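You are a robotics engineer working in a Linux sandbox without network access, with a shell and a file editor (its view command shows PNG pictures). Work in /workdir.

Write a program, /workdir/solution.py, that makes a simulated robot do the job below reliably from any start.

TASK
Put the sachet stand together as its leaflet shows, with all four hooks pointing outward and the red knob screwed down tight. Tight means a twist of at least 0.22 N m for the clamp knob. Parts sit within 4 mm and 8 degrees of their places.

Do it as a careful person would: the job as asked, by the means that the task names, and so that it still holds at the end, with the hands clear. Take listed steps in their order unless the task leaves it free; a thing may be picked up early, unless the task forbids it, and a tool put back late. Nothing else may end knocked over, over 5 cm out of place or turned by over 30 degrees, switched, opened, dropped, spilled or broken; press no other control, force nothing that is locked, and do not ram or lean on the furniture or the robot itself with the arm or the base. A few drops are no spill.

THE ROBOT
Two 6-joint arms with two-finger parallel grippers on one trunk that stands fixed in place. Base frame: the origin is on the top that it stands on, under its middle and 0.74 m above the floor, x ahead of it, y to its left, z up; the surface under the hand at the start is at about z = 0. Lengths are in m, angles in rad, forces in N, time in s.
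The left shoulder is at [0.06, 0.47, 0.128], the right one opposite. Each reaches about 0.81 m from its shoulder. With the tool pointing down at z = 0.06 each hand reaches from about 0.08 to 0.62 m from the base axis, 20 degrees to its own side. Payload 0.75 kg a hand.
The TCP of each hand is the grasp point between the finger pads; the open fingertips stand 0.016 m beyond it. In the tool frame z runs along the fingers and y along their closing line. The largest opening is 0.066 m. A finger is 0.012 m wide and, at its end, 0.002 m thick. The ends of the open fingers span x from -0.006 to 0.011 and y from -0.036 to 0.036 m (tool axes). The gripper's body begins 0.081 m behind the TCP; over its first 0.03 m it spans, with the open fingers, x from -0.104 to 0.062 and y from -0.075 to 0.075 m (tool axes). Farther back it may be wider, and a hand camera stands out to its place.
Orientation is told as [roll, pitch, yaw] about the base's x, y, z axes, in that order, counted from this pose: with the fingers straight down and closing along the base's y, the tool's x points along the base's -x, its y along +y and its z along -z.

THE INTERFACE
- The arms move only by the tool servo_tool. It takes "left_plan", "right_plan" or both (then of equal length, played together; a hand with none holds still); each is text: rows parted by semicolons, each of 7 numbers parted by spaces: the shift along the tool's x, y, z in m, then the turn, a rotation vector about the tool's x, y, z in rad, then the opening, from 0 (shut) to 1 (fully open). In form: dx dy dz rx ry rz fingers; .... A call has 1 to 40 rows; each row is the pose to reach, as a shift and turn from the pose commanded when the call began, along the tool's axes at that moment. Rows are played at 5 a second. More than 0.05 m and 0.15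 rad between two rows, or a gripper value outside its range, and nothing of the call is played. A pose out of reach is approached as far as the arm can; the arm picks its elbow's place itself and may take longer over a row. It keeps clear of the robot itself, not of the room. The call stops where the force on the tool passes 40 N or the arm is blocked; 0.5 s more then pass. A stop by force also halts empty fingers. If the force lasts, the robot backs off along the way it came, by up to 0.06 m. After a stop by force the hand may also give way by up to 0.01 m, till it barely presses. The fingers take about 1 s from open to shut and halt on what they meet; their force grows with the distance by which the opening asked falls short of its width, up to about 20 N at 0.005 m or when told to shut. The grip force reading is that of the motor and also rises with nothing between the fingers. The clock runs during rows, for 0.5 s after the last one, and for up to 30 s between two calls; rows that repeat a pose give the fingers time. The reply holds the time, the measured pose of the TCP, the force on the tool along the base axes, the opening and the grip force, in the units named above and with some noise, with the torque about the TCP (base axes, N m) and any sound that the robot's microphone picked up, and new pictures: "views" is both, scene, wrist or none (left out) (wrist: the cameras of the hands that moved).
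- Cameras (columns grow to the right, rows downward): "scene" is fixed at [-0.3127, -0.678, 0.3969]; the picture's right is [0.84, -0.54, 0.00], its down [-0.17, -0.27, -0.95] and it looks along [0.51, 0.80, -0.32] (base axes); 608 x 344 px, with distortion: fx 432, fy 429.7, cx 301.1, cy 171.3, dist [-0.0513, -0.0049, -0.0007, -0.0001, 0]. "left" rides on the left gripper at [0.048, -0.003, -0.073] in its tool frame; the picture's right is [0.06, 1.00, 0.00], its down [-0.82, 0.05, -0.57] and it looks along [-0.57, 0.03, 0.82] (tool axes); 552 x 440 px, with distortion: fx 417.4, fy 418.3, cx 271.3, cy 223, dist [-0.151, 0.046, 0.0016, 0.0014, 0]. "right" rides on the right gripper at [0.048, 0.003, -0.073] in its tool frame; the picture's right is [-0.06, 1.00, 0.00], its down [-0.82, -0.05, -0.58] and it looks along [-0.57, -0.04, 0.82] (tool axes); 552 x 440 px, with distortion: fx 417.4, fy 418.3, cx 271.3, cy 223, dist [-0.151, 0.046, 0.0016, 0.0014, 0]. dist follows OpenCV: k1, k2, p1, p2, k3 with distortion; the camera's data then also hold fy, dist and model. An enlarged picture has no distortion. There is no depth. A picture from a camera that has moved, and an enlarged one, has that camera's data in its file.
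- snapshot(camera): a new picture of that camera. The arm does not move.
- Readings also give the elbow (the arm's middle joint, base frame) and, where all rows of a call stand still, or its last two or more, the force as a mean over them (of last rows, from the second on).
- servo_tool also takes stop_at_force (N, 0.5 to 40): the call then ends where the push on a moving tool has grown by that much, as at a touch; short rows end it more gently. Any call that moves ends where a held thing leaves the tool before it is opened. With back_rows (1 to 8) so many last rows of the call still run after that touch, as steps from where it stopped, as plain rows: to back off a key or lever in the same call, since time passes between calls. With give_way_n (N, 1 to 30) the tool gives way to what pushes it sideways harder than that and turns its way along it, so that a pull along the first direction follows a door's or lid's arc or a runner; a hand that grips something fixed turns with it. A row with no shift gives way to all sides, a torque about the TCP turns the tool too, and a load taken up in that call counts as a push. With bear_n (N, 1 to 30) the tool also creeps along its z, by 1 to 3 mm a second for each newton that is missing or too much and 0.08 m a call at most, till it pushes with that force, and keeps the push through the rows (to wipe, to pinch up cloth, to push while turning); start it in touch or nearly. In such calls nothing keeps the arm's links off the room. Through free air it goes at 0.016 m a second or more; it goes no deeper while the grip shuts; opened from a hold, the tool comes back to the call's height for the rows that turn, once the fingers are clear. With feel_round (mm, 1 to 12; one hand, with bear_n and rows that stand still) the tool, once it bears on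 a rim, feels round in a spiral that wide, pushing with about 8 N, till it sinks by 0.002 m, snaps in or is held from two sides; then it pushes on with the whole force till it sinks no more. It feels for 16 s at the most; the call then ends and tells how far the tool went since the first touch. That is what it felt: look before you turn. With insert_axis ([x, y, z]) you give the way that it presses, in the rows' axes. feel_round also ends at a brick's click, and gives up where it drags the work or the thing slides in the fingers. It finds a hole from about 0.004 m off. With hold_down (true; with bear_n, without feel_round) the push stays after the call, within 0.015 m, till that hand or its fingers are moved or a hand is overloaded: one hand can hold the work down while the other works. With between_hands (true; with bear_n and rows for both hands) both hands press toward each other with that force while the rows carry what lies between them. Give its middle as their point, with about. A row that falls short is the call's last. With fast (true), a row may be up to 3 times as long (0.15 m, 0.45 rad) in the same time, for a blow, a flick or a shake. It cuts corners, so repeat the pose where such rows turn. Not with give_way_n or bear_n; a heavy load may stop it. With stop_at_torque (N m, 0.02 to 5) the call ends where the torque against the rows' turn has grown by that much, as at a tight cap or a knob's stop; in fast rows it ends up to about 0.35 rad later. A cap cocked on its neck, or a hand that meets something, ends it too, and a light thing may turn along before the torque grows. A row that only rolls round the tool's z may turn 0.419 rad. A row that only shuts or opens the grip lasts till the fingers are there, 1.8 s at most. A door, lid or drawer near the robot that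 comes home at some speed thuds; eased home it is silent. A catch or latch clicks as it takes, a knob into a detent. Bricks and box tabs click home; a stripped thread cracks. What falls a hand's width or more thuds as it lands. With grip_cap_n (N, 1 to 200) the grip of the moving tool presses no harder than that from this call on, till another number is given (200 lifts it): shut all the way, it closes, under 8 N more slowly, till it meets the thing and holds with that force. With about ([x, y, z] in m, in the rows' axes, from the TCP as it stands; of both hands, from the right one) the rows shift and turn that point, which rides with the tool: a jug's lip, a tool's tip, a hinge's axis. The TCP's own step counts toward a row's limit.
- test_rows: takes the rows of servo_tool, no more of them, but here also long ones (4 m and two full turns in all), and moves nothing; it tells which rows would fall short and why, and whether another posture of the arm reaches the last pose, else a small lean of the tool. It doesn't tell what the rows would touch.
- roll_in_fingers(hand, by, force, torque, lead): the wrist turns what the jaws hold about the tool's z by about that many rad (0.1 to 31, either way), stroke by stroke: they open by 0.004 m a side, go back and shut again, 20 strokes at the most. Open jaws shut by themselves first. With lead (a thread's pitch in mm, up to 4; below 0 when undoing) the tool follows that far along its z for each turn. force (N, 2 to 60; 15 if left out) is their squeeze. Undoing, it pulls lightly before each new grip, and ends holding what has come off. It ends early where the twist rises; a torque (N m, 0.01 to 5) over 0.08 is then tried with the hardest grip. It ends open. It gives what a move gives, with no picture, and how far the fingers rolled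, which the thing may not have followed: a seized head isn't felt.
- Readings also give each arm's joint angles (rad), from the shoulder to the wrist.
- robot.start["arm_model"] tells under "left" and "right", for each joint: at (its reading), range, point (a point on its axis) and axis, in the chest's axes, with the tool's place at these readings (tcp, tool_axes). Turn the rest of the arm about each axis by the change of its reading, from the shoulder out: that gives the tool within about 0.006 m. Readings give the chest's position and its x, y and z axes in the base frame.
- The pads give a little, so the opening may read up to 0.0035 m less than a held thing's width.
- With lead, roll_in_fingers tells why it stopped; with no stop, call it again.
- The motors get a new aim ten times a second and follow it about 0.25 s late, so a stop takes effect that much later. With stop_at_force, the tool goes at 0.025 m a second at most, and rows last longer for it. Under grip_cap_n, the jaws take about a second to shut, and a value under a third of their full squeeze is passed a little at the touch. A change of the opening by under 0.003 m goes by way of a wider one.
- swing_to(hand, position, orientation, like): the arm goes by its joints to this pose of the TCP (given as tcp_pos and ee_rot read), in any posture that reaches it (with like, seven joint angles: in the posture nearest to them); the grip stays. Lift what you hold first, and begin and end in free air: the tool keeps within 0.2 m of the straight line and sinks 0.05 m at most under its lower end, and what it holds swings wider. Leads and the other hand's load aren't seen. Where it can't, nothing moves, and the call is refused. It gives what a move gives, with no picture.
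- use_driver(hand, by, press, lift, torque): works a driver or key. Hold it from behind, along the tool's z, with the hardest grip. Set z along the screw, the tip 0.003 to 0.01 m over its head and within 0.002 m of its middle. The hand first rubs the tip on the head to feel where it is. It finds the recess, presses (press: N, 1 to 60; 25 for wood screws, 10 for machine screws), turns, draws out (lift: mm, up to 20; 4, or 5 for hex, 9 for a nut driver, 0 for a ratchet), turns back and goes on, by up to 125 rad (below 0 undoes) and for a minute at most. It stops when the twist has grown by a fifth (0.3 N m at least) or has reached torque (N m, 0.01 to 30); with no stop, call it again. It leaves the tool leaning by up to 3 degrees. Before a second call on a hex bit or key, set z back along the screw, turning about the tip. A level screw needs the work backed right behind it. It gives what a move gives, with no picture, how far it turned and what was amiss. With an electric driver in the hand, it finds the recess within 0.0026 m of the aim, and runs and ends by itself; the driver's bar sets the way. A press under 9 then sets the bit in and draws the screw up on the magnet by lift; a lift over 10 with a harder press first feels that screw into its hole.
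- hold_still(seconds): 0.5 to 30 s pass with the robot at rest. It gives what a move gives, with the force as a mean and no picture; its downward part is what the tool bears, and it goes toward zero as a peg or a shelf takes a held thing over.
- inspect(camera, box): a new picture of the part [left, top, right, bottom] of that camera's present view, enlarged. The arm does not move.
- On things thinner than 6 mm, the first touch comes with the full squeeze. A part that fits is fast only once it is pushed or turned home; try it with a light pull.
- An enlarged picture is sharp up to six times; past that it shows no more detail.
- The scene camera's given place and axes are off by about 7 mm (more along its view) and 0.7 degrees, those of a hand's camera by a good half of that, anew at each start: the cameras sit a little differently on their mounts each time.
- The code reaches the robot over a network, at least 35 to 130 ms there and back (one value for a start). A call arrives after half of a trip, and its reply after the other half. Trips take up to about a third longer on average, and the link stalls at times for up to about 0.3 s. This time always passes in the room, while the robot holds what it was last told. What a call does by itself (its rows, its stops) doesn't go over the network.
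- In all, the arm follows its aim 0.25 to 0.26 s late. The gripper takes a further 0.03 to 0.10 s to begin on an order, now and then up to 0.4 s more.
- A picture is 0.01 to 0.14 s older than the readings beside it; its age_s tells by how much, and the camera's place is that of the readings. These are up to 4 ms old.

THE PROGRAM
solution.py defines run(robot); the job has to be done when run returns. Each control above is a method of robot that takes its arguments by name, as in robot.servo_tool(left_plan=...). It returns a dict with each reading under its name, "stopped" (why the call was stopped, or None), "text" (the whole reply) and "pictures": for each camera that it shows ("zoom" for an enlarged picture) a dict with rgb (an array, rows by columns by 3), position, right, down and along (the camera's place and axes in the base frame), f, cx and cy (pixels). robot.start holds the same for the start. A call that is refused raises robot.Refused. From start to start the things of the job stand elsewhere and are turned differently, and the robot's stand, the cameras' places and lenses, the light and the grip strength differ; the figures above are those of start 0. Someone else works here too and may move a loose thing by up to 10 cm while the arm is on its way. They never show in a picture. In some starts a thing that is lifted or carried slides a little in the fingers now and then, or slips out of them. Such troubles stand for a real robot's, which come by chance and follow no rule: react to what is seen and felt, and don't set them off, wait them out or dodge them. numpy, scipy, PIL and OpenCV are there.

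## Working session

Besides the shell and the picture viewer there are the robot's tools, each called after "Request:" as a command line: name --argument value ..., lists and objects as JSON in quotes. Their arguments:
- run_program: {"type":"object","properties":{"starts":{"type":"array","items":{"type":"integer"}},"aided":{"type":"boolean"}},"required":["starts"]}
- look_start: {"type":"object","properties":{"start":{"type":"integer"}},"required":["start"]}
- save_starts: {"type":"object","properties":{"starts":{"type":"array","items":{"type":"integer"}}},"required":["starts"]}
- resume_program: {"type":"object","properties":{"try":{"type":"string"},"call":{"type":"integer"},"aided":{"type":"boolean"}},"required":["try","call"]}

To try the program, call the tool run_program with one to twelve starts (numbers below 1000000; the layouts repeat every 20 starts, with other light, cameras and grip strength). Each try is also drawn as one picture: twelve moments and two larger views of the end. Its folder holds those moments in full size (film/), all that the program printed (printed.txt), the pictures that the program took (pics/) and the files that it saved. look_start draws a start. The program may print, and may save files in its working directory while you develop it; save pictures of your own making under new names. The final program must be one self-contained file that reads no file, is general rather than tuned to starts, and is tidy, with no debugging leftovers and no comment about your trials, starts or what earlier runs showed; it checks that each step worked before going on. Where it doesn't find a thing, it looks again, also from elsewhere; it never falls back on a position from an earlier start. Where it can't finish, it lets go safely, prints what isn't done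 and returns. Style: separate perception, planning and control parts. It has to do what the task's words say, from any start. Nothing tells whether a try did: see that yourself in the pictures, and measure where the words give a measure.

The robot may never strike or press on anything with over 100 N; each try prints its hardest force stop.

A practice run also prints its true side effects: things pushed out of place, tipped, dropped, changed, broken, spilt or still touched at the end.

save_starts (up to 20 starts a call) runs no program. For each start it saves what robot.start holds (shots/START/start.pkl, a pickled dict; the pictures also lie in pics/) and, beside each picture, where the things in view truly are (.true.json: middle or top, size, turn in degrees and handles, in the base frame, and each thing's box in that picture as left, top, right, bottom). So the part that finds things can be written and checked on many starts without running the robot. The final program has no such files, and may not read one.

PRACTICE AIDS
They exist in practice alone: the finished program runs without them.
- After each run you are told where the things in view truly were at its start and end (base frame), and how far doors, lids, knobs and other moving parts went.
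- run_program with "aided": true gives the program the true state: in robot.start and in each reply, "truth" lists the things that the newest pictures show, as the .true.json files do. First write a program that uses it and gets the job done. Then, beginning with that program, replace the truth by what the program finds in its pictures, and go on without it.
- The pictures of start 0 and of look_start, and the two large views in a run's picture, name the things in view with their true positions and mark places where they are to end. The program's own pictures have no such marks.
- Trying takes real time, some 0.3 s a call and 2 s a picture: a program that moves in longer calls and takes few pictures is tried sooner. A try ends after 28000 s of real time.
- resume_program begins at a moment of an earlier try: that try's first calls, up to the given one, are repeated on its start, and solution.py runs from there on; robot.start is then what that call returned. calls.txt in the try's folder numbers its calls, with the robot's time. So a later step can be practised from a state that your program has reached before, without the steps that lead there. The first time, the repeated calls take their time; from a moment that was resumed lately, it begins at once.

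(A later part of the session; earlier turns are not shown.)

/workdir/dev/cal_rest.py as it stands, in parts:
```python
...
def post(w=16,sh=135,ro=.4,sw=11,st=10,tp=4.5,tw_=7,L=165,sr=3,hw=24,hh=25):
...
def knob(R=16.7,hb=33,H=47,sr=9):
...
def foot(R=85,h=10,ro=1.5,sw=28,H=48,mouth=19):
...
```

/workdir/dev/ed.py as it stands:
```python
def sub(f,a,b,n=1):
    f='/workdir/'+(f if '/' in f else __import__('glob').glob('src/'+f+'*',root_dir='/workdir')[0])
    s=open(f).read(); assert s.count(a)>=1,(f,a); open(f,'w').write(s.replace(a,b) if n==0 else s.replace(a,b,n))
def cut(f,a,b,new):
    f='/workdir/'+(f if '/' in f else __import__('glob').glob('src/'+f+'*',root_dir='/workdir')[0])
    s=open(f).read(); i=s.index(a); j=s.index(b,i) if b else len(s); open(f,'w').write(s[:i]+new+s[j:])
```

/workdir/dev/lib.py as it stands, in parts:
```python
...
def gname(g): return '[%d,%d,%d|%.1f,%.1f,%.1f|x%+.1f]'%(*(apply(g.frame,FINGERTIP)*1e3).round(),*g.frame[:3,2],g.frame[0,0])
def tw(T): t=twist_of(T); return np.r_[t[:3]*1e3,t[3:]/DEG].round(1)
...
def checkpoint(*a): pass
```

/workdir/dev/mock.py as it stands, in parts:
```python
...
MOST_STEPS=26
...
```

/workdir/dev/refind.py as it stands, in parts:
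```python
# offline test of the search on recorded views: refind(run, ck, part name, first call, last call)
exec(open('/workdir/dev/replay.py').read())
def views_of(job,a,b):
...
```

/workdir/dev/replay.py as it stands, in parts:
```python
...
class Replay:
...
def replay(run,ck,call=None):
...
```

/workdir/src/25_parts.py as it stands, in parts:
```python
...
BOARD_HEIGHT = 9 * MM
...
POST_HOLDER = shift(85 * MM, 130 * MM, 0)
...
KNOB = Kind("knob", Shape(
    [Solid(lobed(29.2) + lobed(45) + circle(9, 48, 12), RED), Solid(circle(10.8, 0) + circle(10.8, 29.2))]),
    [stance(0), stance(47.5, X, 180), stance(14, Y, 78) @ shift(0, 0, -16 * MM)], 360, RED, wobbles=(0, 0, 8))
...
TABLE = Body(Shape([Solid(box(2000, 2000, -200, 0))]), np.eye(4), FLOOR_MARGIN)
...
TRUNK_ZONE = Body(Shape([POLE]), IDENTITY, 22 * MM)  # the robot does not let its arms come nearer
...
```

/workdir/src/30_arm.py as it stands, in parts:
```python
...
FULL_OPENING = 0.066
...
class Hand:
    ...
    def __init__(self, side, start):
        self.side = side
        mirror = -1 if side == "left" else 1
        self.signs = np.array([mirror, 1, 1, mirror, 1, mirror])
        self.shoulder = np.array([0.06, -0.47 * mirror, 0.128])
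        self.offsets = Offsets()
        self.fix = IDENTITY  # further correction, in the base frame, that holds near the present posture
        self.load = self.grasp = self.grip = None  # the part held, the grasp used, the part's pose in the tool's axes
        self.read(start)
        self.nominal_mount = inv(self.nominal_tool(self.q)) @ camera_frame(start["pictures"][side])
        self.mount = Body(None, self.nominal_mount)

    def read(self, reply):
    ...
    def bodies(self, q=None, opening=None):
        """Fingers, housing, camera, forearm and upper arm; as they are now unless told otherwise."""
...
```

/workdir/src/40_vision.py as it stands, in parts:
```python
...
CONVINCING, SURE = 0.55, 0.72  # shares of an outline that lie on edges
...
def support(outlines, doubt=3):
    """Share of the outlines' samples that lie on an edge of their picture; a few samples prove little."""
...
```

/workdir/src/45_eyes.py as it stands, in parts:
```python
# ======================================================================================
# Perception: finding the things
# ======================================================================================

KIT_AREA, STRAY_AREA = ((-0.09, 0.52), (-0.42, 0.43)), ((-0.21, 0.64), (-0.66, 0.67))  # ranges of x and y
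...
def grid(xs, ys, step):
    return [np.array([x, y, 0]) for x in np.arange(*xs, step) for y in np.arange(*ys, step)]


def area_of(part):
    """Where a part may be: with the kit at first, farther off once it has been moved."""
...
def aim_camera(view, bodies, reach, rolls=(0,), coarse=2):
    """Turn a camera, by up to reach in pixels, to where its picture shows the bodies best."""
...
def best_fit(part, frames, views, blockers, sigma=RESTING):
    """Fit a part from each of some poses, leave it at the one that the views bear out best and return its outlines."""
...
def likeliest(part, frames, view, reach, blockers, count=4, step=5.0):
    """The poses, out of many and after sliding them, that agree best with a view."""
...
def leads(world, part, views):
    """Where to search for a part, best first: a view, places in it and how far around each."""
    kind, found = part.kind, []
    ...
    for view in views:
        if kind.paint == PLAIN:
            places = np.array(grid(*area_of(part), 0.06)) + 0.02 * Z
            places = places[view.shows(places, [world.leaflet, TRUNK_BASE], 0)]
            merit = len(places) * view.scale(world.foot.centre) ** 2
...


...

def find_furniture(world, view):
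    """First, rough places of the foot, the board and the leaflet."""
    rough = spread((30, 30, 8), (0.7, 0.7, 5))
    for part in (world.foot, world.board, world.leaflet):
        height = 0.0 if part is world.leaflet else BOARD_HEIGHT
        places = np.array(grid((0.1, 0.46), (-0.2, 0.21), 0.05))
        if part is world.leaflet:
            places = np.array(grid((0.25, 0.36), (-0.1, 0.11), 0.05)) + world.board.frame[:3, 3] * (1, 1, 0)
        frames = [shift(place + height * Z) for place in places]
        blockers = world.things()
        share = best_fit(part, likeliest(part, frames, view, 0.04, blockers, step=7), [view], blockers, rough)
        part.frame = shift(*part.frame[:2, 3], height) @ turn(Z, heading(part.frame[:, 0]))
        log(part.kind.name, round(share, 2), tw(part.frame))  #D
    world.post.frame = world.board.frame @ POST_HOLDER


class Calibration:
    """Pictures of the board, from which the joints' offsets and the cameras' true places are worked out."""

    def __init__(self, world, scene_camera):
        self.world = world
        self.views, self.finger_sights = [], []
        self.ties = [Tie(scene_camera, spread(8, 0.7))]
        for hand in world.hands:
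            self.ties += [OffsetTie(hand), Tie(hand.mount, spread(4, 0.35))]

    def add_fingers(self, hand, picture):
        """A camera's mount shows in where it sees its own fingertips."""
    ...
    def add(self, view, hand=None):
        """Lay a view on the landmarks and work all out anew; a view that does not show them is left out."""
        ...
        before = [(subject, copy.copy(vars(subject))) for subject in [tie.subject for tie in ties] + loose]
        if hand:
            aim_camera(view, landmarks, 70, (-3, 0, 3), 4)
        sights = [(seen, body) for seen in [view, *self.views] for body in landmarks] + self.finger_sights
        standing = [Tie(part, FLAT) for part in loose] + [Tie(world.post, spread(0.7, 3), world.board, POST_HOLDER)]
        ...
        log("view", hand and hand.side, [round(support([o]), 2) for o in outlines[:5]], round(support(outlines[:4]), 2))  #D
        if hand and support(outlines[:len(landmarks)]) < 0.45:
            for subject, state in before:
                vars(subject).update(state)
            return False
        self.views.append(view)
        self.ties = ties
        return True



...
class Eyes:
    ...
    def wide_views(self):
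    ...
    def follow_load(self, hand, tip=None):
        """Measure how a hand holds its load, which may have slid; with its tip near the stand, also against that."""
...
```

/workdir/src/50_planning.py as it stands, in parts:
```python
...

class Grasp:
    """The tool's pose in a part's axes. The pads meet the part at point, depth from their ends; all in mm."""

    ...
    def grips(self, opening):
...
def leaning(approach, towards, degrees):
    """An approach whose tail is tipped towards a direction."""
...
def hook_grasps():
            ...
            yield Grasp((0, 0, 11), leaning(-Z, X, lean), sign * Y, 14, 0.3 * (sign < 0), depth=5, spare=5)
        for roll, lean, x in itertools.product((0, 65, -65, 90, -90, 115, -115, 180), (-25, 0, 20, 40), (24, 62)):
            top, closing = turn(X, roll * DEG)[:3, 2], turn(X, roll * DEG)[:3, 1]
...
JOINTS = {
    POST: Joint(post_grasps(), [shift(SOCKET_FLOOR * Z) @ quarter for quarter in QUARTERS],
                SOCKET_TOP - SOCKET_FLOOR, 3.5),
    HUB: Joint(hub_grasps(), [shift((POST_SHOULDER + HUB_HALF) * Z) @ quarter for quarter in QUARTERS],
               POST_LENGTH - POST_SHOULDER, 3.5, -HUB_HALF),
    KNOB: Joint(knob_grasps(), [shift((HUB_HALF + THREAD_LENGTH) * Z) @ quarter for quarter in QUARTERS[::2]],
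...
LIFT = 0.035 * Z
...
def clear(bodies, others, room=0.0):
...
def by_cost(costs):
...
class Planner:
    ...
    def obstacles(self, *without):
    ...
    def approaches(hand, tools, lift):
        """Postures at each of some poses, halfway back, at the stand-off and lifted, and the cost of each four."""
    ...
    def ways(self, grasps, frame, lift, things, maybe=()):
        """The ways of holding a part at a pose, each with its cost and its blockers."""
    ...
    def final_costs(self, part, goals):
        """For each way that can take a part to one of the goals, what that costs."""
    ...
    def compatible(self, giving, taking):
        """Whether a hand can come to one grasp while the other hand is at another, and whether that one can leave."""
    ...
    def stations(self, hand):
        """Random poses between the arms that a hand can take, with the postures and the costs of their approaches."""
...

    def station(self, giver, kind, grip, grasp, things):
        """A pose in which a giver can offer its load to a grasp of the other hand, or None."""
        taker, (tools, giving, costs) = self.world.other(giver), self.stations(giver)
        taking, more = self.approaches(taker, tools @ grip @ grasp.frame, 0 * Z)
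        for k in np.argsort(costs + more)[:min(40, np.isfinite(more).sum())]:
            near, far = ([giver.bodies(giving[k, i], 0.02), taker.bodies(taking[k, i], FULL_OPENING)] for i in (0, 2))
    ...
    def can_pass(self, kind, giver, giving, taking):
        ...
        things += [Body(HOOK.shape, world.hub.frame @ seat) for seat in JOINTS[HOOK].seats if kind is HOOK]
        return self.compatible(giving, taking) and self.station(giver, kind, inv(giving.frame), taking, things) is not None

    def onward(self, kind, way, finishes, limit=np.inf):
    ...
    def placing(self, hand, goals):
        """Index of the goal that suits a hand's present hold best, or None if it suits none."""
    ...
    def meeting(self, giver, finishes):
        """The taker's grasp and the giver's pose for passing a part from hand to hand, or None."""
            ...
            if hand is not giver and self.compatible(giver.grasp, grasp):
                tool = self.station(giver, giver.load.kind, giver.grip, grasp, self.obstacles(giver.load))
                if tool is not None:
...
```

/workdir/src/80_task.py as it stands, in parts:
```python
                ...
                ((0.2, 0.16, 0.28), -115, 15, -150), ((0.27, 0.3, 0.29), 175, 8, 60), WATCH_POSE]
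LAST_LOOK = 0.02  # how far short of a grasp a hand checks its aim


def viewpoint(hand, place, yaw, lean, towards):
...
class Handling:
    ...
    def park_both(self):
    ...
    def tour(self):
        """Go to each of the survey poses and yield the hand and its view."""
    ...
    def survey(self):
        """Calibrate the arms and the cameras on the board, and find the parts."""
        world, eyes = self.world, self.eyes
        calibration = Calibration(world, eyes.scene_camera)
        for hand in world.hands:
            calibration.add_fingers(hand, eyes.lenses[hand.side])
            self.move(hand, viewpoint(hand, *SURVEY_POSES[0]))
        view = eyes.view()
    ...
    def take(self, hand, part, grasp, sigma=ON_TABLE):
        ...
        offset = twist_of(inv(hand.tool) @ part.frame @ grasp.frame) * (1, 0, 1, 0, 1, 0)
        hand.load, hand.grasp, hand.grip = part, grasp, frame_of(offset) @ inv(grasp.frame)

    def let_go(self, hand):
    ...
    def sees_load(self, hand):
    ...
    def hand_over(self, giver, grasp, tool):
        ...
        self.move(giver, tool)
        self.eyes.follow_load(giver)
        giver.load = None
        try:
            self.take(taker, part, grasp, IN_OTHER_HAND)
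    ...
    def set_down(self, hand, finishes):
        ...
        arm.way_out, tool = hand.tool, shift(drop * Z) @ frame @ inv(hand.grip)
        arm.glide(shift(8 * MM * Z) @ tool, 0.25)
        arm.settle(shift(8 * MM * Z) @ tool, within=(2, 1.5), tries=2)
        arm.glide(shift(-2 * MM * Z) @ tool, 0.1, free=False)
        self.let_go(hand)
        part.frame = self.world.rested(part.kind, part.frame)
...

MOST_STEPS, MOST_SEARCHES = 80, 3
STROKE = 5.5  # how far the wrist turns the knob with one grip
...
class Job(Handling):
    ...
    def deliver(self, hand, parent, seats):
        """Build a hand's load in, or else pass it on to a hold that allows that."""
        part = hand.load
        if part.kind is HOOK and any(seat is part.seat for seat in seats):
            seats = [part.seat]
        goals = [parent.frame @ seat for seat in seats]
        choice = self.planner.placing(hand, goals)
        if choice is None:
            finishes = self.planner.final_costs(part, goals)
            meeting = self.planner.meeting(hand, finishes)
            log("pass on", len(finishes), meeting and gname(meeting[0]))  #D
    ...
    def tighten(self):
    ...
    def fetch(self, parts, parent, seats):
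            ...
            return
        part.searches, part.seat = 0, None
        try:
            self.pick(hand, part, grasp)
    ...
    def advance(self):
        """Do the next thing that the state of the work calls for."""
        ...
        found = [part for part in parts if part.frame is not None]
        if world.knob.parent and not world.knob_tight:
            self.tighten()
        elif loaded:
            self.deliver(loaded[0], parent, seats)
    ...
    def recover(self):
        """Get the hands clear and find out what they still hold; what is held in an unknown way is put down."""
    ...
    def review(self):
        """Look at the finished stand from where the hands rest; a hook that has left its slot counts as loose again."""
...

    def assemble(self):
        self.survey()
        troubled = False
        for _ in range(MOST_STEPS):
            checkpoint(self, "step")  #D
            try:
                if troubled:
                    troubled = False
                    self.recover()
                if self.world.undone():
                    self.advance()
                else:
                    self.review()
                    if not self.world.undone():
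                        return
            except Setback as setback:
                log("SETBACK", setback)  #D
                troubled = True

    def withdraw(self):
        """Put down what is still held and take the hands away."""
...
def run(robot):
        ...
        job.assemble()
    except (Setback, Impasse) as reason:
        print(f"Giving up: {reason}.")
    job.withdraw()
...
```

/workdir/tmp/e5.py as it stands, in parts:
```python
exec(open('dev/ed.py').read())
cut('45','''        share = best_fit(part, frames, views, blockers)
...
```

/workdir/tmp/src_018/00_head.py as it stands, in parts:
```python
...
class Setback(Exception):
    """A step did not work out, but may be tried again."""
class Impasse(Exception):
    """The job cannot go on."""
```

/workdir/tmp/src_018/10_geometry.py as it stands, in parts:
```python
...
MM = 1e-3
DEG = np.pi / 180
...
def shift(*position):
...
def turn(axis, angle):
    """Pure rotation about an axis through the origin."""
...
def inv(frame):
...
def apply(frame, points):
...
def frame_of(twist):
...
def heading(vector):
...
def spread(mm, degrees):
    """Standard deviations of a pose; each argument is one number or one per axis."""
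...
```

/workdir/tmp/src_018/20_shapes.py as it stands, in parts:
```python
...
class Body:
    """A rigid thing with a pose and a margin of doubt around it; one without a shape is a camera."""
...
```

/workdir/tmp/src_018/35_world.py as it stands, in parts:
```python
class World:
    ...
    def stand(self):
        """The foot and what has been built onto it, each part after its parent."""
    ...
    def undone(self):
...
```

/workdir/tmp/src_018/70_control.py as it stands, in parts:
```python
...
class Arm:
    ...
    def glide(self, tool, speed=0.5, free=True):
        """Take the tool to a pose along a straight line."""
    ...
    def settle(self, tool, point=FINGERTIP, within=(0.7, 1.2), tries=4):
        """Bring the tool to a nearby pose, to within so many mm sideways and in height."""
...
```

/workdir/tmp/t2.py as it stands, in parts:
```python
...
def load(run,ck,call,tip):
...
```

```bash
cd /workdir && cat > tmp/t6.py <<'EOF'
exec(open('/workdir/dev/replay.py').read())
job=replay('020_start13',408); w=job.world; P=job.planner
g=w.hands[0]; print(g.load.kind.name, gname(g.grasp))
goals=[w.hub.frame@s for s in JOINTS[KNOB].seats]
fin=P.final_costs(w.knob,goals)
for (h,gr),c in by_cost(fin):
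    if h is not g and P.compatible(g.grasp,gr):
        taker,(tools,giving,costs)=h,P.stations(g)
        out=[]
        for grip,things in ((g.grip,P.obstacles(g.load)),(inv(g.grasp.frame),[TABLE,TRUNK_ZONE,w.leaflet,*w.stand()])):
            taking,more=P.approaches(taker,tools@grip@gr.frame,0*Z)
            ok=[]
            for n,k in enumerate(np.argsort(costs+more)[:min(300,np.isfinite(more).sum())]):
                near, far = ([g.bodies(giving[k, i], 0.02), taker.bodies(taking[k, i], FULL_OPENING)] for i in (0, 2))
                if (clear(near[0][2:], near[1][2:], 0.012) and clear(near[0], far[1]) and clear(near[1][2:], far[0])
                    and clear([Body(KNOB.shape, tools[k] @ grip), *sum(near + far, [])], things, 0.025)): ok.append(n)
            out.append((np.isfinite(more).sum(),ok[:5]))
        print(gname(gr),round(c,1),out)
job=replay('020_start13',1129); w=job.world; P=job.planner
hk=[h for h in w.hooks if not h.parent][0]; print(tw(hk.frame), tw(w.foot.frame), apply(hk.frame,np.array([[0,0,8],[79,0,8],[92,0,22]])*MM)*1e3)
gs=[]
for sign,roll,lean,x in itertools.product((1,-1),range(0,360,15),(-50,-35,-20,0,20,35,50),(24,36,48,62,70)):
    top, closing = turn(X, roll * DEG)[:3, 2], turn(X, roll * DEG)[:3, 1]
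    g=Grasp((x, 0, 8), leaning(-top, X, lean), sign * closing, 4, 0, False, 3 - abs(lean) / 22, 5); g.name=(sign,roll,lean,x); gs.append(g)
P.daring=0
for (h,g),(c,_) in P.ways(gs,hk.frame,LIFT,P.obstacles(hk)).items(): print(h.side,g.name,round(c,1))
EOF
time python3 tmp/t6.py
```

```text
knob [0,0,18|0.0,0.0,1.0|x+0.9]
[-1,-3,30|0.0,0.0,-1.0|x-0.4] 0.2 [(np.int64(1901), [74, 91, 138, 177, 183]), (np.int64(1894), [32, 44, 76, 81, 82])]
[1,3,30|0.0,0.0,-1.0|x+0.4] 0.2 [(np.int64(1893), [37, 60, 87, 92, 106]), (np.int64(1886), [39, 67, 72, 92, 93])]
[1,-3,30|0.0,0.0,-1.0|x+0.4] 0.2 [(np.int64(1912), [51, 61, 86, 89, 133]), (np.int64(1903), [47, 53, 59, 79, 91])]
[-1,3,30|0.0,0.0,-1.0|x-0.4] 0.2 [(np.int64(1895), [33, 59, 68, 120, 132]), (np.int64(1888), [32, 61, 66, 67, 76])]
[-3,-1,30|0.0,0.0,-1.0|x-0.9] 0.2 [(np.int64(1885), [62, 92, 107, 114, 124]), (np.int64(1884), [35, 65, 74, 95, 109])]
[3,1,30|0.0,0.0,-1.0|x+0.9] 0.2 [(np.int64(1897), [42, 76, 118, 127, 137]), (np.int64(1890), [39, 48, 79, 86, 120])]
[3,-1,30|0.0,0.0,-1.0|x+0.9] 0.3 [(np.int64(1901), [38, 53, 111, 117, 126]), (np.int64(1889), [36, 54, 65, 74, 116])]
[-3,1,30|0.0,0.0,-1.0|x-0.9] 0.3 [(np.int64(1911), [47, 85, 100, 164, 170]), (np.int64(1893), [48, 49, 57, 60, 91])]Traceback (most recent call last):
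  File "/workdir/tmp/t6.py", line 20, in <module>
    hk=[h for h in w.hooks if not h.parent][0]; print(tw(hk.frame), tw(w.foot.frame), apply(hk.frame,np.array([[0,0,8],[79,0,8],[92,0,22]])*MM)*1e3)
                                                      ~~^^^^^^^^^^
  File "<string>", line 29, in tw
  File "/workdir/src/10_geometry.py", line 43, in twist_of
    return np.r_[frame[:3, 3], Rotation.from_matrix(frame[:3, :3]).as_rotvec()]
                 ~~~~~^^^^^^^
TypeError: 'NoneType' object is not subscriptable

real	0m28.126s
user	0m26.472s
sys	0m0.644s
```

```bash
cd /workdir && cat > tmp/t6.py <<'EOF'
exec(open('/workdir/dev/replay.py').read())
job=replay('020_start13',1098); w=job.world; P=job.planner
hk=[h for h in w.hooks if not h.parent and h.frame[2,3]<.04 and h.frame[0,3]<.15][0]; print(tw(hk.frame), tw(w.foot.frame), apply(hk.frame,np.array([[0,0,8],[79,0,8],[92,0,22]])*MM)*1e3)
gs=[]
for sign,roll,lean,x in itertools.product((1,-1),range(0,360,15),(-50,-35,-20,0,20,35,50),(24,36,48,62,70)):
    top, closing = turn(X, roll * DEG)[:3, 2], turn(X, roll * DEG)[:3, 1]
    g=Grasp((x, 0, 8), leaning(-top, X, lean), sign * closing, 4, 0, False, 3 - abs(lean) / 22, 5); g.name=(sign,roll,lean,x); gs.append(g)
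P.daring=0
for (h,g),(c,_) in P.ways(gs,hk.frame,LIFT,P.obstacles(*w.hooks)).items(): print(h.side,g.name,round(c,1),end=' | ')
EOF
time python3 tmp/t6.py
```

```text
[ 125.1  -93.2   30.4  -41.5 -173.4    1. ] [215.6 -30.2   9.    0.    0.   -0.3] [[124.881 -93.197  22.432]
 [ 54.471 -57.431  24.486]
 [ 42.45  -51.598  10.831]]
left (-1, 165, 0, 24) 2.4 | left (-1, 165, 0, 36) 1.8 | left (-1, 165, 0, 48) 1.3 | left (-1, 180, 0, 48) 0.6 | right (1, 120, 0, 24) 1.1 | right (1, 120, 0, 36) 1.1 | right (1, 120, 0, 48) 1.0 | right (1, 120, 0, 62) 1.0 | right (1, 120, 0, 70) 0.9 | right (1, 135, -35, 62) 1.2 | right (1, 135, -35, 70) 1.2 | right (1, 135, 0, 24) 0.7 | right (1, 135, 0, 36) 0.6 | right (1, 135, 0, 48) 0.5 | right (1, 135, 0, 62) 0.5 | right (1, 135, 0, 70) 0.5 | right (1, 150, -35, 24) 1.2 | right (1, 150, -35, 36) 1.1 | right (1, 150, -35, 48) 1.1 | right (1, 150, -35, 62) 0.7 | right (1, 150, -35, 70) 0.7 | right (1, 150, -20, 24) 0.9 | right (1, 150, -20, 36) 1.0 | right (1, 150, -20, 48) 1.1 | right (1, 165, -50, 70) 0.8 | right (1, 165, -35, 48) 0.3 | right (1, 165, -35, 62) 0.3 | right (1, 165, -35, 70) 0.3 | right (1, 165, -20, 24) 0.3 | right (1, 165, -20, 36) 0.3 | right (1, 165, -20, 48) 0.3 | right (-1, 120, 0, 24) 1.2 | right (-1, 120, 0, 36) 1.1 | right (-1, 120, 0, 48) 1.1 | right (-1, 120, 0, 62) 1.0 | right (-1, 120, 0, 70) 1.0 | right (-1, 135, 0, 24) 0.9 | right (-1, 135, 0, 36) 0.9 | right (-1, 135, 0, 48) 0.8 | right (-1, 135, 0, 62) 0.7 | right (-1, 135, 0, 70) 0.7 | right (-1, 135, 20, 24) 0.7 | right (-1, 135, 20, 36) 0.7 | right (-1, 135, 20, 48) 1.1 | right (-1, 150, -35, 48) 0.8 | right (-1, 150, -35, 62) 0.8 | right (-1, 150, -35, 70) 0.8 | right (-1, 150, -20, 24) 0.7 | right (-1, 150, -20, 36) 0.8 | right (-1, 150, -20, 48) 1.0 | right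 (-1, 150, 0, 24) 0.6 | right (-1, 150, 0, 36) 0.5 | right (-1, 150, 0, 48) 0.5 | right (-1, 150, 0, 62) 0.9 | right (-1, 150, 0, 70) 0.9 | right (-1, 150, 20, 24) 0.9 | right (-1, 165, -35, 48) 0.6 | right (-1, 165, -35, 62) 0.2 | right (-1, 165, -35, 70) 0.7 | right (-1, 165, -20, 36) 0.2 | right (-1, 165, -20, 48) 0.2 | right (-1, 165, -20, 62) 0.2 | right (-1, 165, -20, 70) 0.2 | right (-1, 165, 0, 24) 0.2 | right (-1, 165, 0, 36) 0.2 | right (-1, 165, 0, 48) 0.2 | right (-1, 180, 0, 48) 0.5 | 
real	0m7.920s
user	0m7.325s
sys	0m0.443s
```

```bash
cd /workdir && cp -r src tmp/src_020 && cat > tmp/e1.py <<'EOF'
exec(open('dev/ed.py').read())
sub('50','''itertools.product((0, 65, -65, 90, -90, 115, -115, 180), (-25, 0, 20, 40), (24, 62)):''','''itertools.product(ROD_ROLLS, (-25, 0, 20, 40), (24, 62)):''')
sub('50','''class Grasp:
''','''ROD_ROLLS = (0, 30, -30, 65, -65, 90, -90, 115, -115, 150, -150, 180)  # sides from which a hook's rod is taken


class Grasp:
''')
sub('50','''# ======================================================================================


ROD_ROLLS''','''# ======================================================================================

ROD_ROLLS''')
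sub('50','''    def station(self, giver, kind, grip, grasp, things):
        """A pose in which a giver can offer its load to a grasp of the other hand, or None."""''','''    def station(self, giver, kind, grip, grasp, things, tries):
        """A pose in which a giver can offer its load to a grasp of the other hand, or None."""''')
sub('50','[:min(40, np.isfinite(more).sum())]','[:min(tries, np.isfinite(more).sum())]')
sub('50','''        return self.compatible(giving, taking) and self.station(giver, kind, inv(giving.frame), taking, things) is not None
''','''        return (self.compatible(giving, taking)
                and self.station(giver, kind, inv(giving.frame), taking, things, 80) is not None)
''')
sub('50','grasp, self.obstacles(giver.load))','grasp, self.obstacles(giver.load), 400)')
sub('30','''the part's pose in the tool's axes
''','''the part's pose in the tool's axes
        self.attempts = 0  # to take the load further with this hold
''')
sub('80','''        hand.load, hand.grasp, hand.grip = part, grasp, frame_of(offset) @ inv(grasp.frame)
''','''        hand.load, hand.grasp, hand.grip, hand.attempts = part, grasp, frame_of(offset) @ inv(grasp.frame), 0
''')
sub('80','''        self.eyes.follow_load(giver)
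        giver.load = None
''','''        if not self.sees_load(giver) and not giver.grasp.grips(giver.opening):
            raise Setback(f"the {part.kind.name} has left the hand")
        giver.load = None
''')
sub('80','''        arm.glide(shift(8 * MM * Z) @ tool, 0.25)
        arm.settle(shift(8 * MM * Z) @ tool, within=(2, 1.5), tries=2)
        arm.glide(shift(-2 * MM * Z) @ tool, 0.1, free=False)
''','''        with contextlib.suppress(Setback):  # a load that has slid touches down early and stops the arm
            arm.glide(shift(8 * MM * Z) @ tool, 0.2)
            arm.settle(shift(8 * MM * Z) @ tool, within=(2, 1.5), tries=2)
            arm.glide(shift(-2 * MM * Z) @ tool, 0.1, free=False)
''')
sub('80','MOST_STEPS, MOST_SEARCHES = 80, 3','MOST_STEPS, MOST_SEARCHES, MOST_ATTEMPTS = 80, 3, 3')
sub('80','''        """Build a hand's load in, or else pass it on to a hold that allows that."""
        part = hand.load
''','''        """Build a hand's load in, or pass it on to a hold that allows that; a hold that keeps failing is given up."""
        part, hopeful = hand.load, hand.attempts < MOST_ATTEMPTS
        hand.attempts += 1
''')
sub('80','choice = self.planner.placing(hand, goals)\n','choice = self.planner.placing(hand, goals) if hopeful else None\n')
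sub('80','meeting = self.planner.meeting(hand, finishes)','meeting = hopeful and self.planner.meeting(hand, finishes)')
sub('80','''        part.searches, part.seat = 0, None
''','''        part.searches = 0
        for loose in parts:
            loose.seat = None
''')
EOF
python3 tmp/e1.py && cat dev/mock.py | head -80
```

```text
# kinematic dry run of the whole job from truth; perception and servo are ideal
exec(open('/workdir/dev/lib.py').read())
CEN={'hook':(41.5,0,3.5),'knob':(0,0,23.5),'post':(0,0,82.5),'foot':(0,0,24),'hub':(0,0,0),'board':(0,0,8),'leaflet':(0,0,133)}
def truth_world(w,s,rng):
    things=json.load(open(f'/workdir/shots/{s%20}/pics/000_scene.true.json'))['things']
    for p in w.parts:
        t=next((t for t in things if p.kind.name in t['name']),None)
        if t is None: print('no truth',p.kind.name); continue
        things.remove(t); yaw=t['yaw']+(90 if p.kind in(BOARD,FOOT,POST,LEAFLET) else 0); R=turn(Z,yaw*DEG)
        if p.kind is KNOB and t['tilt']>90: R=R@turn(X,np.pi)
        if p.kind is HOOK: R=R@(turn(X,rng.choice([-1,1])*np.pi/2) if t['tilt']>45 else turn(Y,t['tilt']*DEG))
        p.frame=shift(t['centre'])@R@shift(-np.array(CEN[p.kind.name])*MM)
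        if p.kind is BOARD: p.frame[2,3]=.009
        if p.kind is HUB or p.kind is HOOK and t['tilt']>5: p.frame=w.rested(p.kind,p.frame)
OUT=[]; V=os.environ.get('V')
def log(*a):
    if V: print(*a)
    if a[0]=='plan': OUT.append('| %s %s %s'%(a[2],a[3][0].upper(),a[1]))
    if a[0]=='pass on': OUT.append('>hand' if a[2] else '>table')
    if a[0]=='SETBACK': OUT.append('!!'+str(a[1]))
def play(s,aims,**o):
    s.aim=aims[-1]; s.hand.follow(s.hand.nominal_tool(s.aim)); s.hand.twist=.4; s.hand.opening=s.opening; ROWS[0]+=len(aims)+3
    assert (np.abs(aims)[:,[0,3,5]]<3.05).all(),aims
ROWS=[0]; FRICTION_LAGS*=0; WEIGHT_LAGS*=0; Arm.play=play; Arm.take_aim=lambda s:setattr(s,'aim',s.hand.q); Grasp.grips=lambda s,o:True
Eyes.steady=lambda s:None; Eyes.follow_part=lambda *a:None; Eyes.follow_load=lambda *a:None
def seated(s,hand,part,parent,lee):
    if part.kind is KNOB and part.parent: part.seat=shift(HUB_HALF*Z)
    part.frame=parent.frame@part.seat; return np.zeros(6)
Eyes.follow_seated=seated
class R:
    def __init__(s,n): s.start=pickle.load(open(f'/workdir/shots/{n%20}/start.pkl','rb'))
def mock(s,alter=None):
    OUT.clear(); ROWS[0]=0; t=time.time(); job=Job(R(s)); truth_world(job.world,s,np.random.default_rng(s))
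    if alter: alter(job.world)
    job.survey=lambda:[job.park(h) for h in job.world.hands]; job.find=lambda p:None
    try: job.assemble()
    except Impasse as e: OUT.append('IMPASSE')
    print(s,' '.join(OUT[:24]),job.world.undone() or '','cpu %.0f motion %.0f'%(time.time()-t,ROWS[0]/5),flush=True); return job
MOST_STEPS=26
if __name__=='__main__':
    for s in map(int,sys.argv[1:]): mock(s)
```

```bash
cd /workdir && for d in runs/01[6-9]* runs/020*; do echo -n "$(basename $d): "; grep -E "^\[ *[0-9]+ +[0-9.]+\] (foot|board|leaflet|fingers) " $d/log.txt | sed -E 's/^\[[^]]*\] //; s/\[.*//' | tr '\n' ' '; grep -E "\] view " $d/log.txt | awk '{printf "%s ",$NF}'; echo; done; head -32 runs/020_start13/log.txt | cut -c1-150; ls runs/020_start13/s041*
```

```text
016_start1: fingers left 0.97  fingers right 0.96  foot 0.92  board 0.87  leaflet 0.82  0.88 0.78 0.84 0.89 0.86 0.69 0.85 0.89 0.95 0.92 0.83 0.9 0.87 
016_start2: fingers left 0.96  fingers right 0.96  foot 0.8  board 0.87  leaflet 0.76  0.87 0.86 0.78 0.84 0.73 0.91 0.89 0.8 0.91 0.92 0.89 0.93 0.88 
016_start3: fingers left 0.96  fingers right 0.93  foot 0.95  board 0.84  leaflet 0.54  0.84 0.91 0.82 0.9 0.8 0.61 0.89 0.81 0.84 0.94 0.86 0.92 0.88 
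016_start4: fingers left 0.96  fingers right 0.97  foot 0.92  board 0.87  leaflet 0.81  0.9 0.77 0.85 0.86 0.83 0.41 0.85 0.8 0.84 0.93 0.84 0.91 0.88 
017_start1: fingers left 0.97  fingers right 0.96  foot 0.92  board 0.87  leaflet 0.82  0.88 0.76 0.82 0.9 0.84 0.6 0.85 0.89 0.95 0.91 0.84 0.9 0.88 
017_start2: fingers left 0.96  fingers right 0.96  foot 0.81  board 0.87  leaflet 0.75  0.86 0.87 0.8 0.83 0.73 0.82 0.85 0.76 0.87 0.92 0.91 0.94 0.89 
017_start5: fingers left 0.97  fingers right 0.97  foot 0.89  board 0.92  leaflet 0.82  0.91 0.88 0.86 0.8 0.84 0.62 0.86 0.82 0.81 0.9 0.88 0.86 0.91 
017_start8: fingers left 0.95  fingers right 0.94  foot 0.88  board 0.81  leaflet 0.83  0.81 0.77 0.76 0.87 0.82 0.65 0.84 0.76 0.65 0.86 0.8 0.9 0.87 
018_start0: fingers left 0.95  fingers right 0.96  foot 0.89  board 0.87  leaflet 0.67  0.89 0.78 0.54 0.92 0.85 0.9 0.83 0.94 0.96 0.88 0.88 0.61 0.93 
018_start15: fingers left 0.97  fingers right 0.96  foot 0.91  board 0.84  leaflet 0.89  0.86 0.76 0.83 0.9 0.85 0.72 0.87 0.76 0.86 0.88 0.86 0.64 0.89 
018_start19: fingers left 0.96  fingers right 0.96  foot 0.93  board 0.9  leaflet 0.8  0.92 0.82 0.81 0.87 0.77 0.96 0.81 0.81 0.95 0.93 0.89 0.93 0.89 
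018_start6: fingers left 0.97  fingers right 0.97  foot 0.93  board 0.88  leaflet 0.93  0.86 0.81 0.82 0.86 0.77 0.96 0.83 0.87 0.95 0.9 0.81 0.96 0.9 
018_start7: fingers left 0.96  fingers right 0.98  foot 0.79  board 0.81  leaflet 0.86  0.82 0.84 0.8 0.79 0.7 0.5 0.84 0.8 0.9 0.89 0.89 0.87 0.88 
018_start9: fingers left 0.97  fingers right 0.97  foot 0.93  board 0.9  leaflet 0.73  0.89 0.87 0.83 0.87 0.83 0.46 0.88 0.92 0.9 0.91 0.81 0.98 0.89 
019_start10: fingers left 0.95  fingers right 0.97  foot 0.9  board 0.82  leaflet 0.87  0.85 0.82 0.7 0.85 0.81 0.54 0.78 0.82 0.89 0.91 0.88 0.94 0.91 
019_start11: fingers left 0.97  fingers right 0.95  foot 0.93  board 0.88  leaflet 0.88  0.89 0.73 0.81 0.86 0.81 0.42 0.83 0.77 0.88 0.93 0.9 0.83 0.92 
019_start3: fingers left 0.96  fingers right 0.93  foot 0.95  board 0.86  leaflet 0.54  0.84 0.91 0.83 0.92 0.8 0.64 0.9 0.81 0.83 0.94 0.84 0.93 0.91 
019_start4: fingers left 0.96  fingers right 0.97  foot 0.92  board 0.78  leaflet 0.8  0.89 0.76 0.84 0.87 0.82 0.59 0.85 0.82 0.84 0.92 0.82 0.91 0.88 
020_start12: fingers left 0.95  fingers right 0.96  foot 0.92  board 0.82  leaflet 0.76  0.85 0.79 0.78 0.92 0.83 0.72 0.85 0.81 0.93 0.92 0.9 0.96 0.92 
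020_start13: fingers left 0.97  fingers right 0.97  foot 0.9  board 0.89  leaflet 0.64  0.9 0.78 0.83 0.79 0.82 0.67 0.79 0.78 0.83 0.91 0.86 0.91 0.88 
020_start14: fingers left 0.97  fingers right 0.97  foot 0.92  board 0.86  leaflet 0.85  0.9 0.8 0.92 0.9 0.85 0.7 0.89 0.9 0.94 0.94 0.84 0.93 0.86 
020_start16: fingers left 0.97  fingers right 0.97  foot 0.73  board 0.69  leaflet 0.76  0.82 0.77 0.8 0.81 0.69 0.62 0.83 0.72 0.79 0.88 0.76 0.81 0.82 
[  0   0.0] fingers left 0.97 [-3.3  1.5 -2.1 -0.1  0.1 -0.3]
[  2   3.9] fingers right 0.97 [ 2.4  2.4 -6.8 -0.2  0.1 -0.1]
[  5   7.6] foot 0.9 [228.4 -35.6   9.    0.    0.   -0. ]
[  5   7.6] board 0.89 [271.7 -32.9   9.    0.    0.    0.2]
[  5   7.6] leaflet 0.64 [574.9 -63.9   0.    0.    0.   -0.8]
[  5   7.6] view None [0.67, 0.91, 0.89, 0.79, 0.73] 0.9
[  8  11.9] view left [0.0, 0.74, 0.79, 0.82, 0.9] 0.78
[ 11  18.5] view left [0.0, 0.86, 0.0, 0.67, 0.92] 0.83
[ 14  25.0] view left [0.0, 0.68, 0.93, 0.76, 0.91] 0.79
[ 17  29.4] view left [0.37, 0.9, 0.87, 0.0, 0.0] 0.82
[ 20  34.4] view left [0.0, 0.67, 0.0, 0.0, 0.0] 0.67
[ 23  40.1] view left [0.29, 0.78, 0.83, 0.81, 0.88] 0.79
[ 26  43.1] view right [0.0, 0.74, 0.87, 0.76, 0.74] 0.78
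[ 29  50.4] view right [0.0, 0.8, 0.87, 0.0, 0.5] 0.83
[ 32  57.6] view right [0.0, 0.89, 0.91, 0.84, 0.81] 0.91
[ 35  62.6] view right [0.58, 0.88, 0.9, 0.0, 0.0] 0.86
[ 38  68.3] view right [0.0, 0.9, 0.85, 0.0, 0.0] 0.91
[ 41  74.7] view right [0.82, 0.86, 0.88, 0.8, 0.65] 0.88
[ 41  74.7] offsets [array([ 1. ,  0.5, -0.4, -4.6,  1.3, -2.8]), array([-0.1, -0.1, -0.4,  1.3, -0.7, -1.9])]
[ 41  74.7] search hook 0.87 [368.6 -27.4  16.5  87.4 -26.8 -24.7]
[ 41  74.7] search hook 0.87 [ 131.2 -318.5    9.7   75.2   61.1   65.5]
[ 41  74.7] search hook 0.85 [  71.  -200.4   16.2  -18.4   12.5  118.4]
[ 41  74.7] search hook 0.89 [ 351.  -173.    26.5    0.5   -0.2  -89.8]
[ 41  74.7] search knob 0.12 [257.3 -94.5  23.3  -2.    1.  -57.9]
[ 41  74.7] search knob 0.92 [371.6 144.4   8.4   0.3   0.1  15.7]
[ 41  74.7] search hub 0.94 [137.4 158.   16.7  -0.4   0.2  23.2]
[ 41  74.7] CHECKPOINT step
[ 41  74.7] plan 0.6 post left [0,0,108|0.0,0.0,-1.0|x+0.0] goal 0
[ 45 105.4]    study post 2 [0.85]
[ 45 105.4] follow post [-0.3  0.1 -0.3 -0.4 -0.4  0.9]
[ 47 108.4]    settled left [-0.1  1.4  0.7  2.9  0.4  3.6]
[ 49 109.5]    study post 2 [0.83]
runs/020_start13/s041_01_survey.jpg
```

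```bash
cd /workdir && cat > tmp/e2.py <<'EOF'
exec(open('dev/ed.py').read())
cut('45','def find_furniture','class Calibration','''def find_furniture(world, view):
    """First, rough places of the foot, the board and the leaflet; tells whether the view bears them out."""
    rough, shares = spread((30, 30, 8), (0.7, 0.7, 5)), {}
    for part in world.parts:
        part.frame = None
    for part in (world.foot, world.board, world.leaflet):
        if part is world.leaflet:
            height, places = 0.0, grid((0.25, 0.36), (-0.1, 0.11), 0.05) + world.board.frame[:3, 3] * (1, 1, 0)
        else:
            height, places = BOARD_HEIGHT, grid((0.1, 0.46), (-0.2, 0.21), 0.05)
        blockers = world.things()
        frames = likeliest(part, [shift(place + height * Z) for place in places], view, 0.04, blockers, step=7)
        shares[part] = best_fit(part, frames, [view], blockers, rough)
        part.frame = shift(*part.frame[:2, 3], height) @ turn(Z, heading(part.frame[:, 0]))
        log(part.kind.name, round(shares[part], 2), tw(part.frame))  #D
    world.post.frame = world.board.frame @ POST_HOLDER
    return min(shares[world.foot], shares[world.board]) > CONVINCING - 0.1


''')
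sub('45','''    return [np.array([x, y, 0]) for x in np.arange(*xs, step) for y in np.arange(*ys, step)]''','''    return np.array([(x, y, 0) for x in np.arange(*xs, step) for y in np.arange(*ys, step)])''')
sub('45','places = np.array(grid(*area_of(part), 0.06)) + 0.02 * Z','places = grid(*area_of(part), 0.06) + 0.02 * Z')
sub('45','''        if hand:
            aim_camera(view, landmarks, 70, (-3, 0, 3), 4)
''','''        aim_camera(view, landmarks, 70, (-3, 0, 3), 4)
''')
sub('45','''        if hand and support(outlines[:len(landmarks)]) < 0.45:
            for subject, state in before:
                vars(subject).update(state)
            return False
        self.views.append(view)
        self.ties = ties
        return True

''','''        if support(outlines[:len(landmarks)]) < 0.45:
            for subject, state in before:
                vars(subject).update(state)
        else:
            self.views.append(view)
            self.ties = ties
            self.counts[hand] += 1

    def complete(self):
        return self.counts[None] and all(self.counts[hand] >= 3 for hand in self.world.hands)
''')
sub('45','''        self.views, self.finger_sights = [], []
''','''        self.views, self.finger_sights = [], []
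        self.counts = collections.Counter()  # of the views used, by hand
''')
sub('80','''        find_furniture(world, view)
        calibration.add(view)
        for hand, view in self.tour():
            calibration.add(view, hand)
''','''        if not find_furniture(world, view):
            self.park_both()
            if not any(find_furniture(world, other) for other in eyes.wide_views()):
                raise Setback("the board and the foot are not seen")
        calibration.add(view)
        for hand, view in self.tour():
            calibration.add(view, hand)
        if not calibration.complete():
            raise Setback("too few views show the board")
''')
cut('80','    def assemble','    def withdraw','''    def assemble(self):
        troubled = False
        for _ in range(MOST_STEPS):
            checkpoint(self, "step")  #D
            try:
                if troubled:
                    troubled = False
                    self.recover()
                if self.world.undone():
                    self.advance()
                else:
                    self.review()
                    if not self.world.undone():
                        return
            except (Setback, np.linalg.LinAlgError) as setback:
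                log("SETBACK", setback)  #D
                troubled = True

''')
sub('80','''        if world.knob.parent and not world.knob_tight:
            self.tighten()
''','''        if not self.eyes.first_views:
            self.survey()
        elif world.knob.parent and not world.knob_tight:
            self.tighten()
''')
sub('80','''    except (Setback, Impasse) as reason:
''','''    except Exception as reason:  # whatever the cause, the hands have to let go safely
        log(_tb.format_exc())  #D
''')
sub('80','''        world, eyes = self.world, self.eyes
        calibration = Calibration''','''        world, eyes = self.world, self.eyes
        world.board.searches += 1
        if world.board.searches > MOST_SEARCHES:
            raise Impasse("the kit cannot be made out")
        calibration = Calibration''')
sub('80','''MOST_STEPS, MOST_SEARCHES, MOST_ATTEMPTS = 80, 3, 3
''','''MOST_STEPS, MOST_ATTEMPTS = 80, 3
''')
sub('80','''LAST_LOOK = 0.02  # how far short of a grasp a hand checks its aim
''','''LAST_LOOK = 0.02  # how far short of a grasp a hand checks its aim
MOST_SEARCHES = 3
''')
EOF
python3 tmp/e2.py && sed -i 's/job.survey=lambda:\[job.park(h) for h in job.world.hands\];/job.survey=lambda:(setattr(job.eyes,"first_views",[0]),[job.park(h) for h in job.world.hands]);/' dev/mock.py && cat > tmp/t7.py <<'EOF'
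# survey offline, with the first furniture fit from a wrist view
exec(open('/workdir/dev/replay.py').read())
def log(*a):
    if a[0] in('foot','board','leaflet','offsets'): print(*a,end=' | ')
    if a[0]=='view': print(a[-1],end=' ')
for run in sys.argv[1:]:
  for first in (None,23,41):
    R=Replay(run); job=Job(R); w=job.world; e=job.eyes; cal=Calibration(w,e.scene_camera)
    for h in w.hands: cal.add_fingers(h,e.lenses[h.side])
    def at(k):
        j=k
        while R.C[j][0] in('snapshot','inspect'): j-=1
        for h in w.hands: h.read(R.C[j][2])
        R.k=k-1; name=R.C[k][1]['camera']; hand={h.side:h for h in w.hands}.get(name)
        return hand,e.view(hand)
    snaps=[k for k,c in enumerate(R.C[:46]) if c[0]=='snapshot'][:13]
    _,v=at(snaps[0]); v.camera=e.scene_camera
    print(run,first,find_furniture(w,v if first is None else at(snaps[6 if first==23 else 12])[1]))
    cal.add(v)
    for k in snaps[1:]:
        h,v=at(k); cal.add(v,h)
    print('\n   =>',cal.complete(),tw(w.foot.frame),tw(w.board.frame),[(h.offsets.angles/DEG).round(1) for h in w.hands],flush=True)
EOF
(python3 tmp/t7.py 020_start13 020_start16 > tmp/o1.txt 2>&1 &) ; python3 tmp/t7.py 019_start3 018_start19 > tmp/o2.txt 2>&1; sleep 5; cat tmp/o1.txt tmp/o2.txt
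```

```text
foot 0.9 [228.4 -35.6   9.    0.    0.   -0. ] | board 0.89 [271.7 -32.9   9.    0.    0.    0.2] | leaflet 0.64 [574.9 -63.9   0.    0.    0.   -0.8] | 020_start13 None True
0.9 0.78 0.83 0.79 0.82 0.67 0.79 0.78 0.83 0.91 0.86 0.91 0.88 
   => True [214.9 -32.3   8.9  -0.1   0.1   0.6] [260.2 -32.4   9.7  -0.2  -0.1   0.3] [array([ 1. ,  0.5, -0.4, -4.6,  1.3, -2.8]), array([-0.1, -0.1, -0.4,  1.3, -0.7, -1.9])]
foot 0.47 [ 233.7 -112.4    9.     0.     0.     1.7] | board 0.1 [270.3  57.    9.    0.    0.   -0.3] | leaflet 0.49 [555.6 116.1   0.    0.    0.    2.4] | 020_start13 23 False
0.43 0.19 0.39 0.14 0.43 0.03 0.25 0.29 0.3 0.43 0.33 0.15 0.3 
   => 0 [ 236.1 -111.4    9.    -0.     0.     3.1] [266.6  58.8   9.    0.    0.   -0.9] [array([0., 0., 0., 0., 0., 0.]), array([-0.4,  0.3,  0.1, -0.8, -0.2, -0.2])]
foot 0.86 [214.8 -43.5   9.    0.    0.    0.2] | board 0.76 [ 255.5 -203.4    9.     0.     0.    -0.6] | leaflet 0.93 [519.7 -86.4   0.    0.    0.   -0.1] | 020_start13 41 True
0.46 0.51 0.0 0.32 0.29 0.0 0.29 0.53 0.4 0.6 0.78 0.21 0.76 
   => False [214.6 -32.5   8.9  -0.1  -0.    0.5] [ 261.1 -218.5    9.    -0.     0.1    0.3] [array([-3.8,  0.8, -0.3, -3.1,  1.2, -7.5]), array([-0.2, -0.3,  0. ,  1.4, -0.9, -1.8])]
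foot 0.73 [199.1 -25.9   9.    0.    0.   -0. ] | board 0.69 [318.5 -44.    9.    0.    0.    0.1] | leaflet 0.76 [608.9 -81.6   0.    0.    0.   -0.6] | 020_start16 None True
0.82 0.77 0.8 0.81 0.69 0.62 0.83 0.72 0.79 0.88 0.76 0.81 0.82 
   => True [197.3 -20.7   8.9  -0.    0.2 -58.4] [316.1 -39.9   8.4  -0.1   0.2  -0.8] [array([ 2.1,  0.2,  0. , -2.6, -4.7,  2.3]), array([-0.6,  0.5, -0.4, -0.8,  0.1, -3.2])]
foot 0.47 [152.8 -35.4   9.    0.    0.   -0.1] | board 0.56 [268.9 -46.1   9.    0.    0.   -2.4] | leaflet 0.71 [543.1 -74.9   0.    0.    0.   -1.6] | 020_start16 23 True
0.76 0.78 0.8 0.81 0.69 0.62 0.82 0.72 0.78 0.88 0.77 0.81 0.82 
   => True [197.3 -20.7   8.9  -0.    0.2 -58.4] [316.1 -39.8   8.5  -0.1   0.2  -0.8] [array([ 2.1,  0.2,  0. , -2.6, -4.7,  2.3]), array([-0.6,  0.5, -0.5, -0.8,  0.1, -3.2])]
foot 0.74 [198.2 -11.2   9.    0.    0.   -1.1] | board 0.75 [ 306.  -207.9    9.     0.     0.    -3. ] | leaflet 0.97 [ 569.  -257.3    0.     0.     0.    -4.6] | 020_start16 41 True
0.46 0.3 0.0 0.26 0.45 0.0 0.36 0.39 0.43 0.43 0.6 0.13 0.8 
   => 0 [191.3 -16.9   9.    0.    0.   19. ] [ 310.7 -217.7    9.     0.     0.     0. ] [array([0., 0., 0., 0., 0., 0.]), array([ 0.3,  0.4, -0.5, -0.8,  0.1, -3.1])]
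foot 0.95 [262.2 -20.1   9.    0.    0.    0.4] | board 0.86 [305.9 -17.8   9.    0.    0.    0.1] | leaflet 0.54 [ 623.8 -137.9    0.     0.     0.     0.5] | 019_start3 None True
0.84 0.91 0.83 0.92 0.8 0.64 0.9 0.81 0.83 0.94 0.84 0.93 0.91 
   => True [267.9 -33.4   9.2   0.    0.2   0.5] [313.3 -33.4   9.   -0.1   0.1   0.3] [array([ 0.8,  0.2, -0. , -2.9, -1. , -0.2]), array([ 1.4,  0.9, -1.1, -3.3, -1. , -0.7])]
foot 0.5 [257.  -67.    9.    0.    0.   -0.3] | board 0.56 [296.  150.4   9.    0.    0.   -0.3] | leaflet 0.89 [548.1 238.2   0.    0.    0.    1.9] | 019_start3 23 True
0.58 0.5 0.21 0.69 0.65 0.0 0.69 0.55 0.45 0.44 0.63 0.38 0.51 
   => True [266.6 -33.2   9.1   0.    0.1  -0.2] [311.  157.2   8.9  -0.   -0.1   0.2] [array([ 0.8, -0.2,  0.3, -2.9, -1.1, -0.1]), array([ 1.4,  0.4, -0.4, -3.2, -1.4, -0.6])]
foot 0.62 [256.4 -15.1   9.    0.    0.   -0.3] | board 0.78 [ 296.8 -202.6    9.     0.     0.    -0.3] | leaflet 0.96 [ 579.5 -233.1    0.     0.     0.    -1.5] | 019_start3 41 True
0.51 0.56 0.0 0.39 0.52 0.0 0.41 0.5 0.36 0.7 0.85 0.17 0.87 
   => False [267.4 -33.6   9.2   0.1   0.1   0.5] [ 314.  -220.8    8.8   -0.     0.     0.4] [array([ 1.3, -0.1,  0.5, -3. , -1.8,  0.5]), array([ 1.4,  0.7, -0.6, -3.3, -1.2, -0.6])]
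foot 0.93 [302.6  -4.7   9.    0.    0.   -0.5] | board 0.9 [342.3  -0.9   9.    0.    0.   -2.1] | leaflet 0.8 [633.3   7.5   0.    0.    0.   -2.4] | 018_start19 None True
0.93 0.82 0.81 0.86 0.77 0.96 0.81 0.81 0.95 0.93 0.89 0.94 0.89 
   => True [303.5   3.5   8.7   0.1   0.4  -1.3] [348.8   2.7   8.6  -0.1   0.   -0.7] [array([-1. , -0.4,  0.5, -1.2,  1.8,  1.9]), array([ 1.1, -0. , -0.5,  1.2, -3.3, -3.4])]
foot 0.6 [306.5 -20.2   9.    0.    0.   -1.3] | board 0.32 [351.2 -37.5   9.    0.    0.   -2.4] | leaflet 0.8 [660.   52.    0.    0.    0.    0.9] | 018_start19 23 False
0.89 0.82 0.83 0.86 0.75 0.96 0.8 0.81 0.84 0.93 0.83 0.93 0.89 
   => True [304.2   3.3   9.    0.1   0.2  -1.4] [349.5   2.5   9.2  -0.1  -0.1  -0.8] [array([-0.9, -0.5,  0.5, -1.3,  1.7,  1.9]), array([ 1.1, -0.1, -0.5,  1.1, -3.3, -3.4])]
foot 0.35 [291.  -40.6   9.    0.    0.   -3.6] | board 0.54 [ 325.2 -209.6    9.     0.     0.    -4.2] | leaflet 0.96 [ 585.2 -266.8    0.     0.     0.    -0.5] | 018_start19 41 False
0.46 0.5 0.31 0.44 0.57 0.0 0.35 0.52 0.34 0.78 0.9 0.24 0.9 
   => 0 [301.2   6.5   9.    0.    0.1  -0.5] [ 345.8 -175.4    9.1   -0.1   -0.    -0.3] [array([-0.8, -1.7,  1.8, -1. ,  1.5,  2.5]), array([ 1.6, -0.1, -0.5,  1.1, -3.5, -3.3])]
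```

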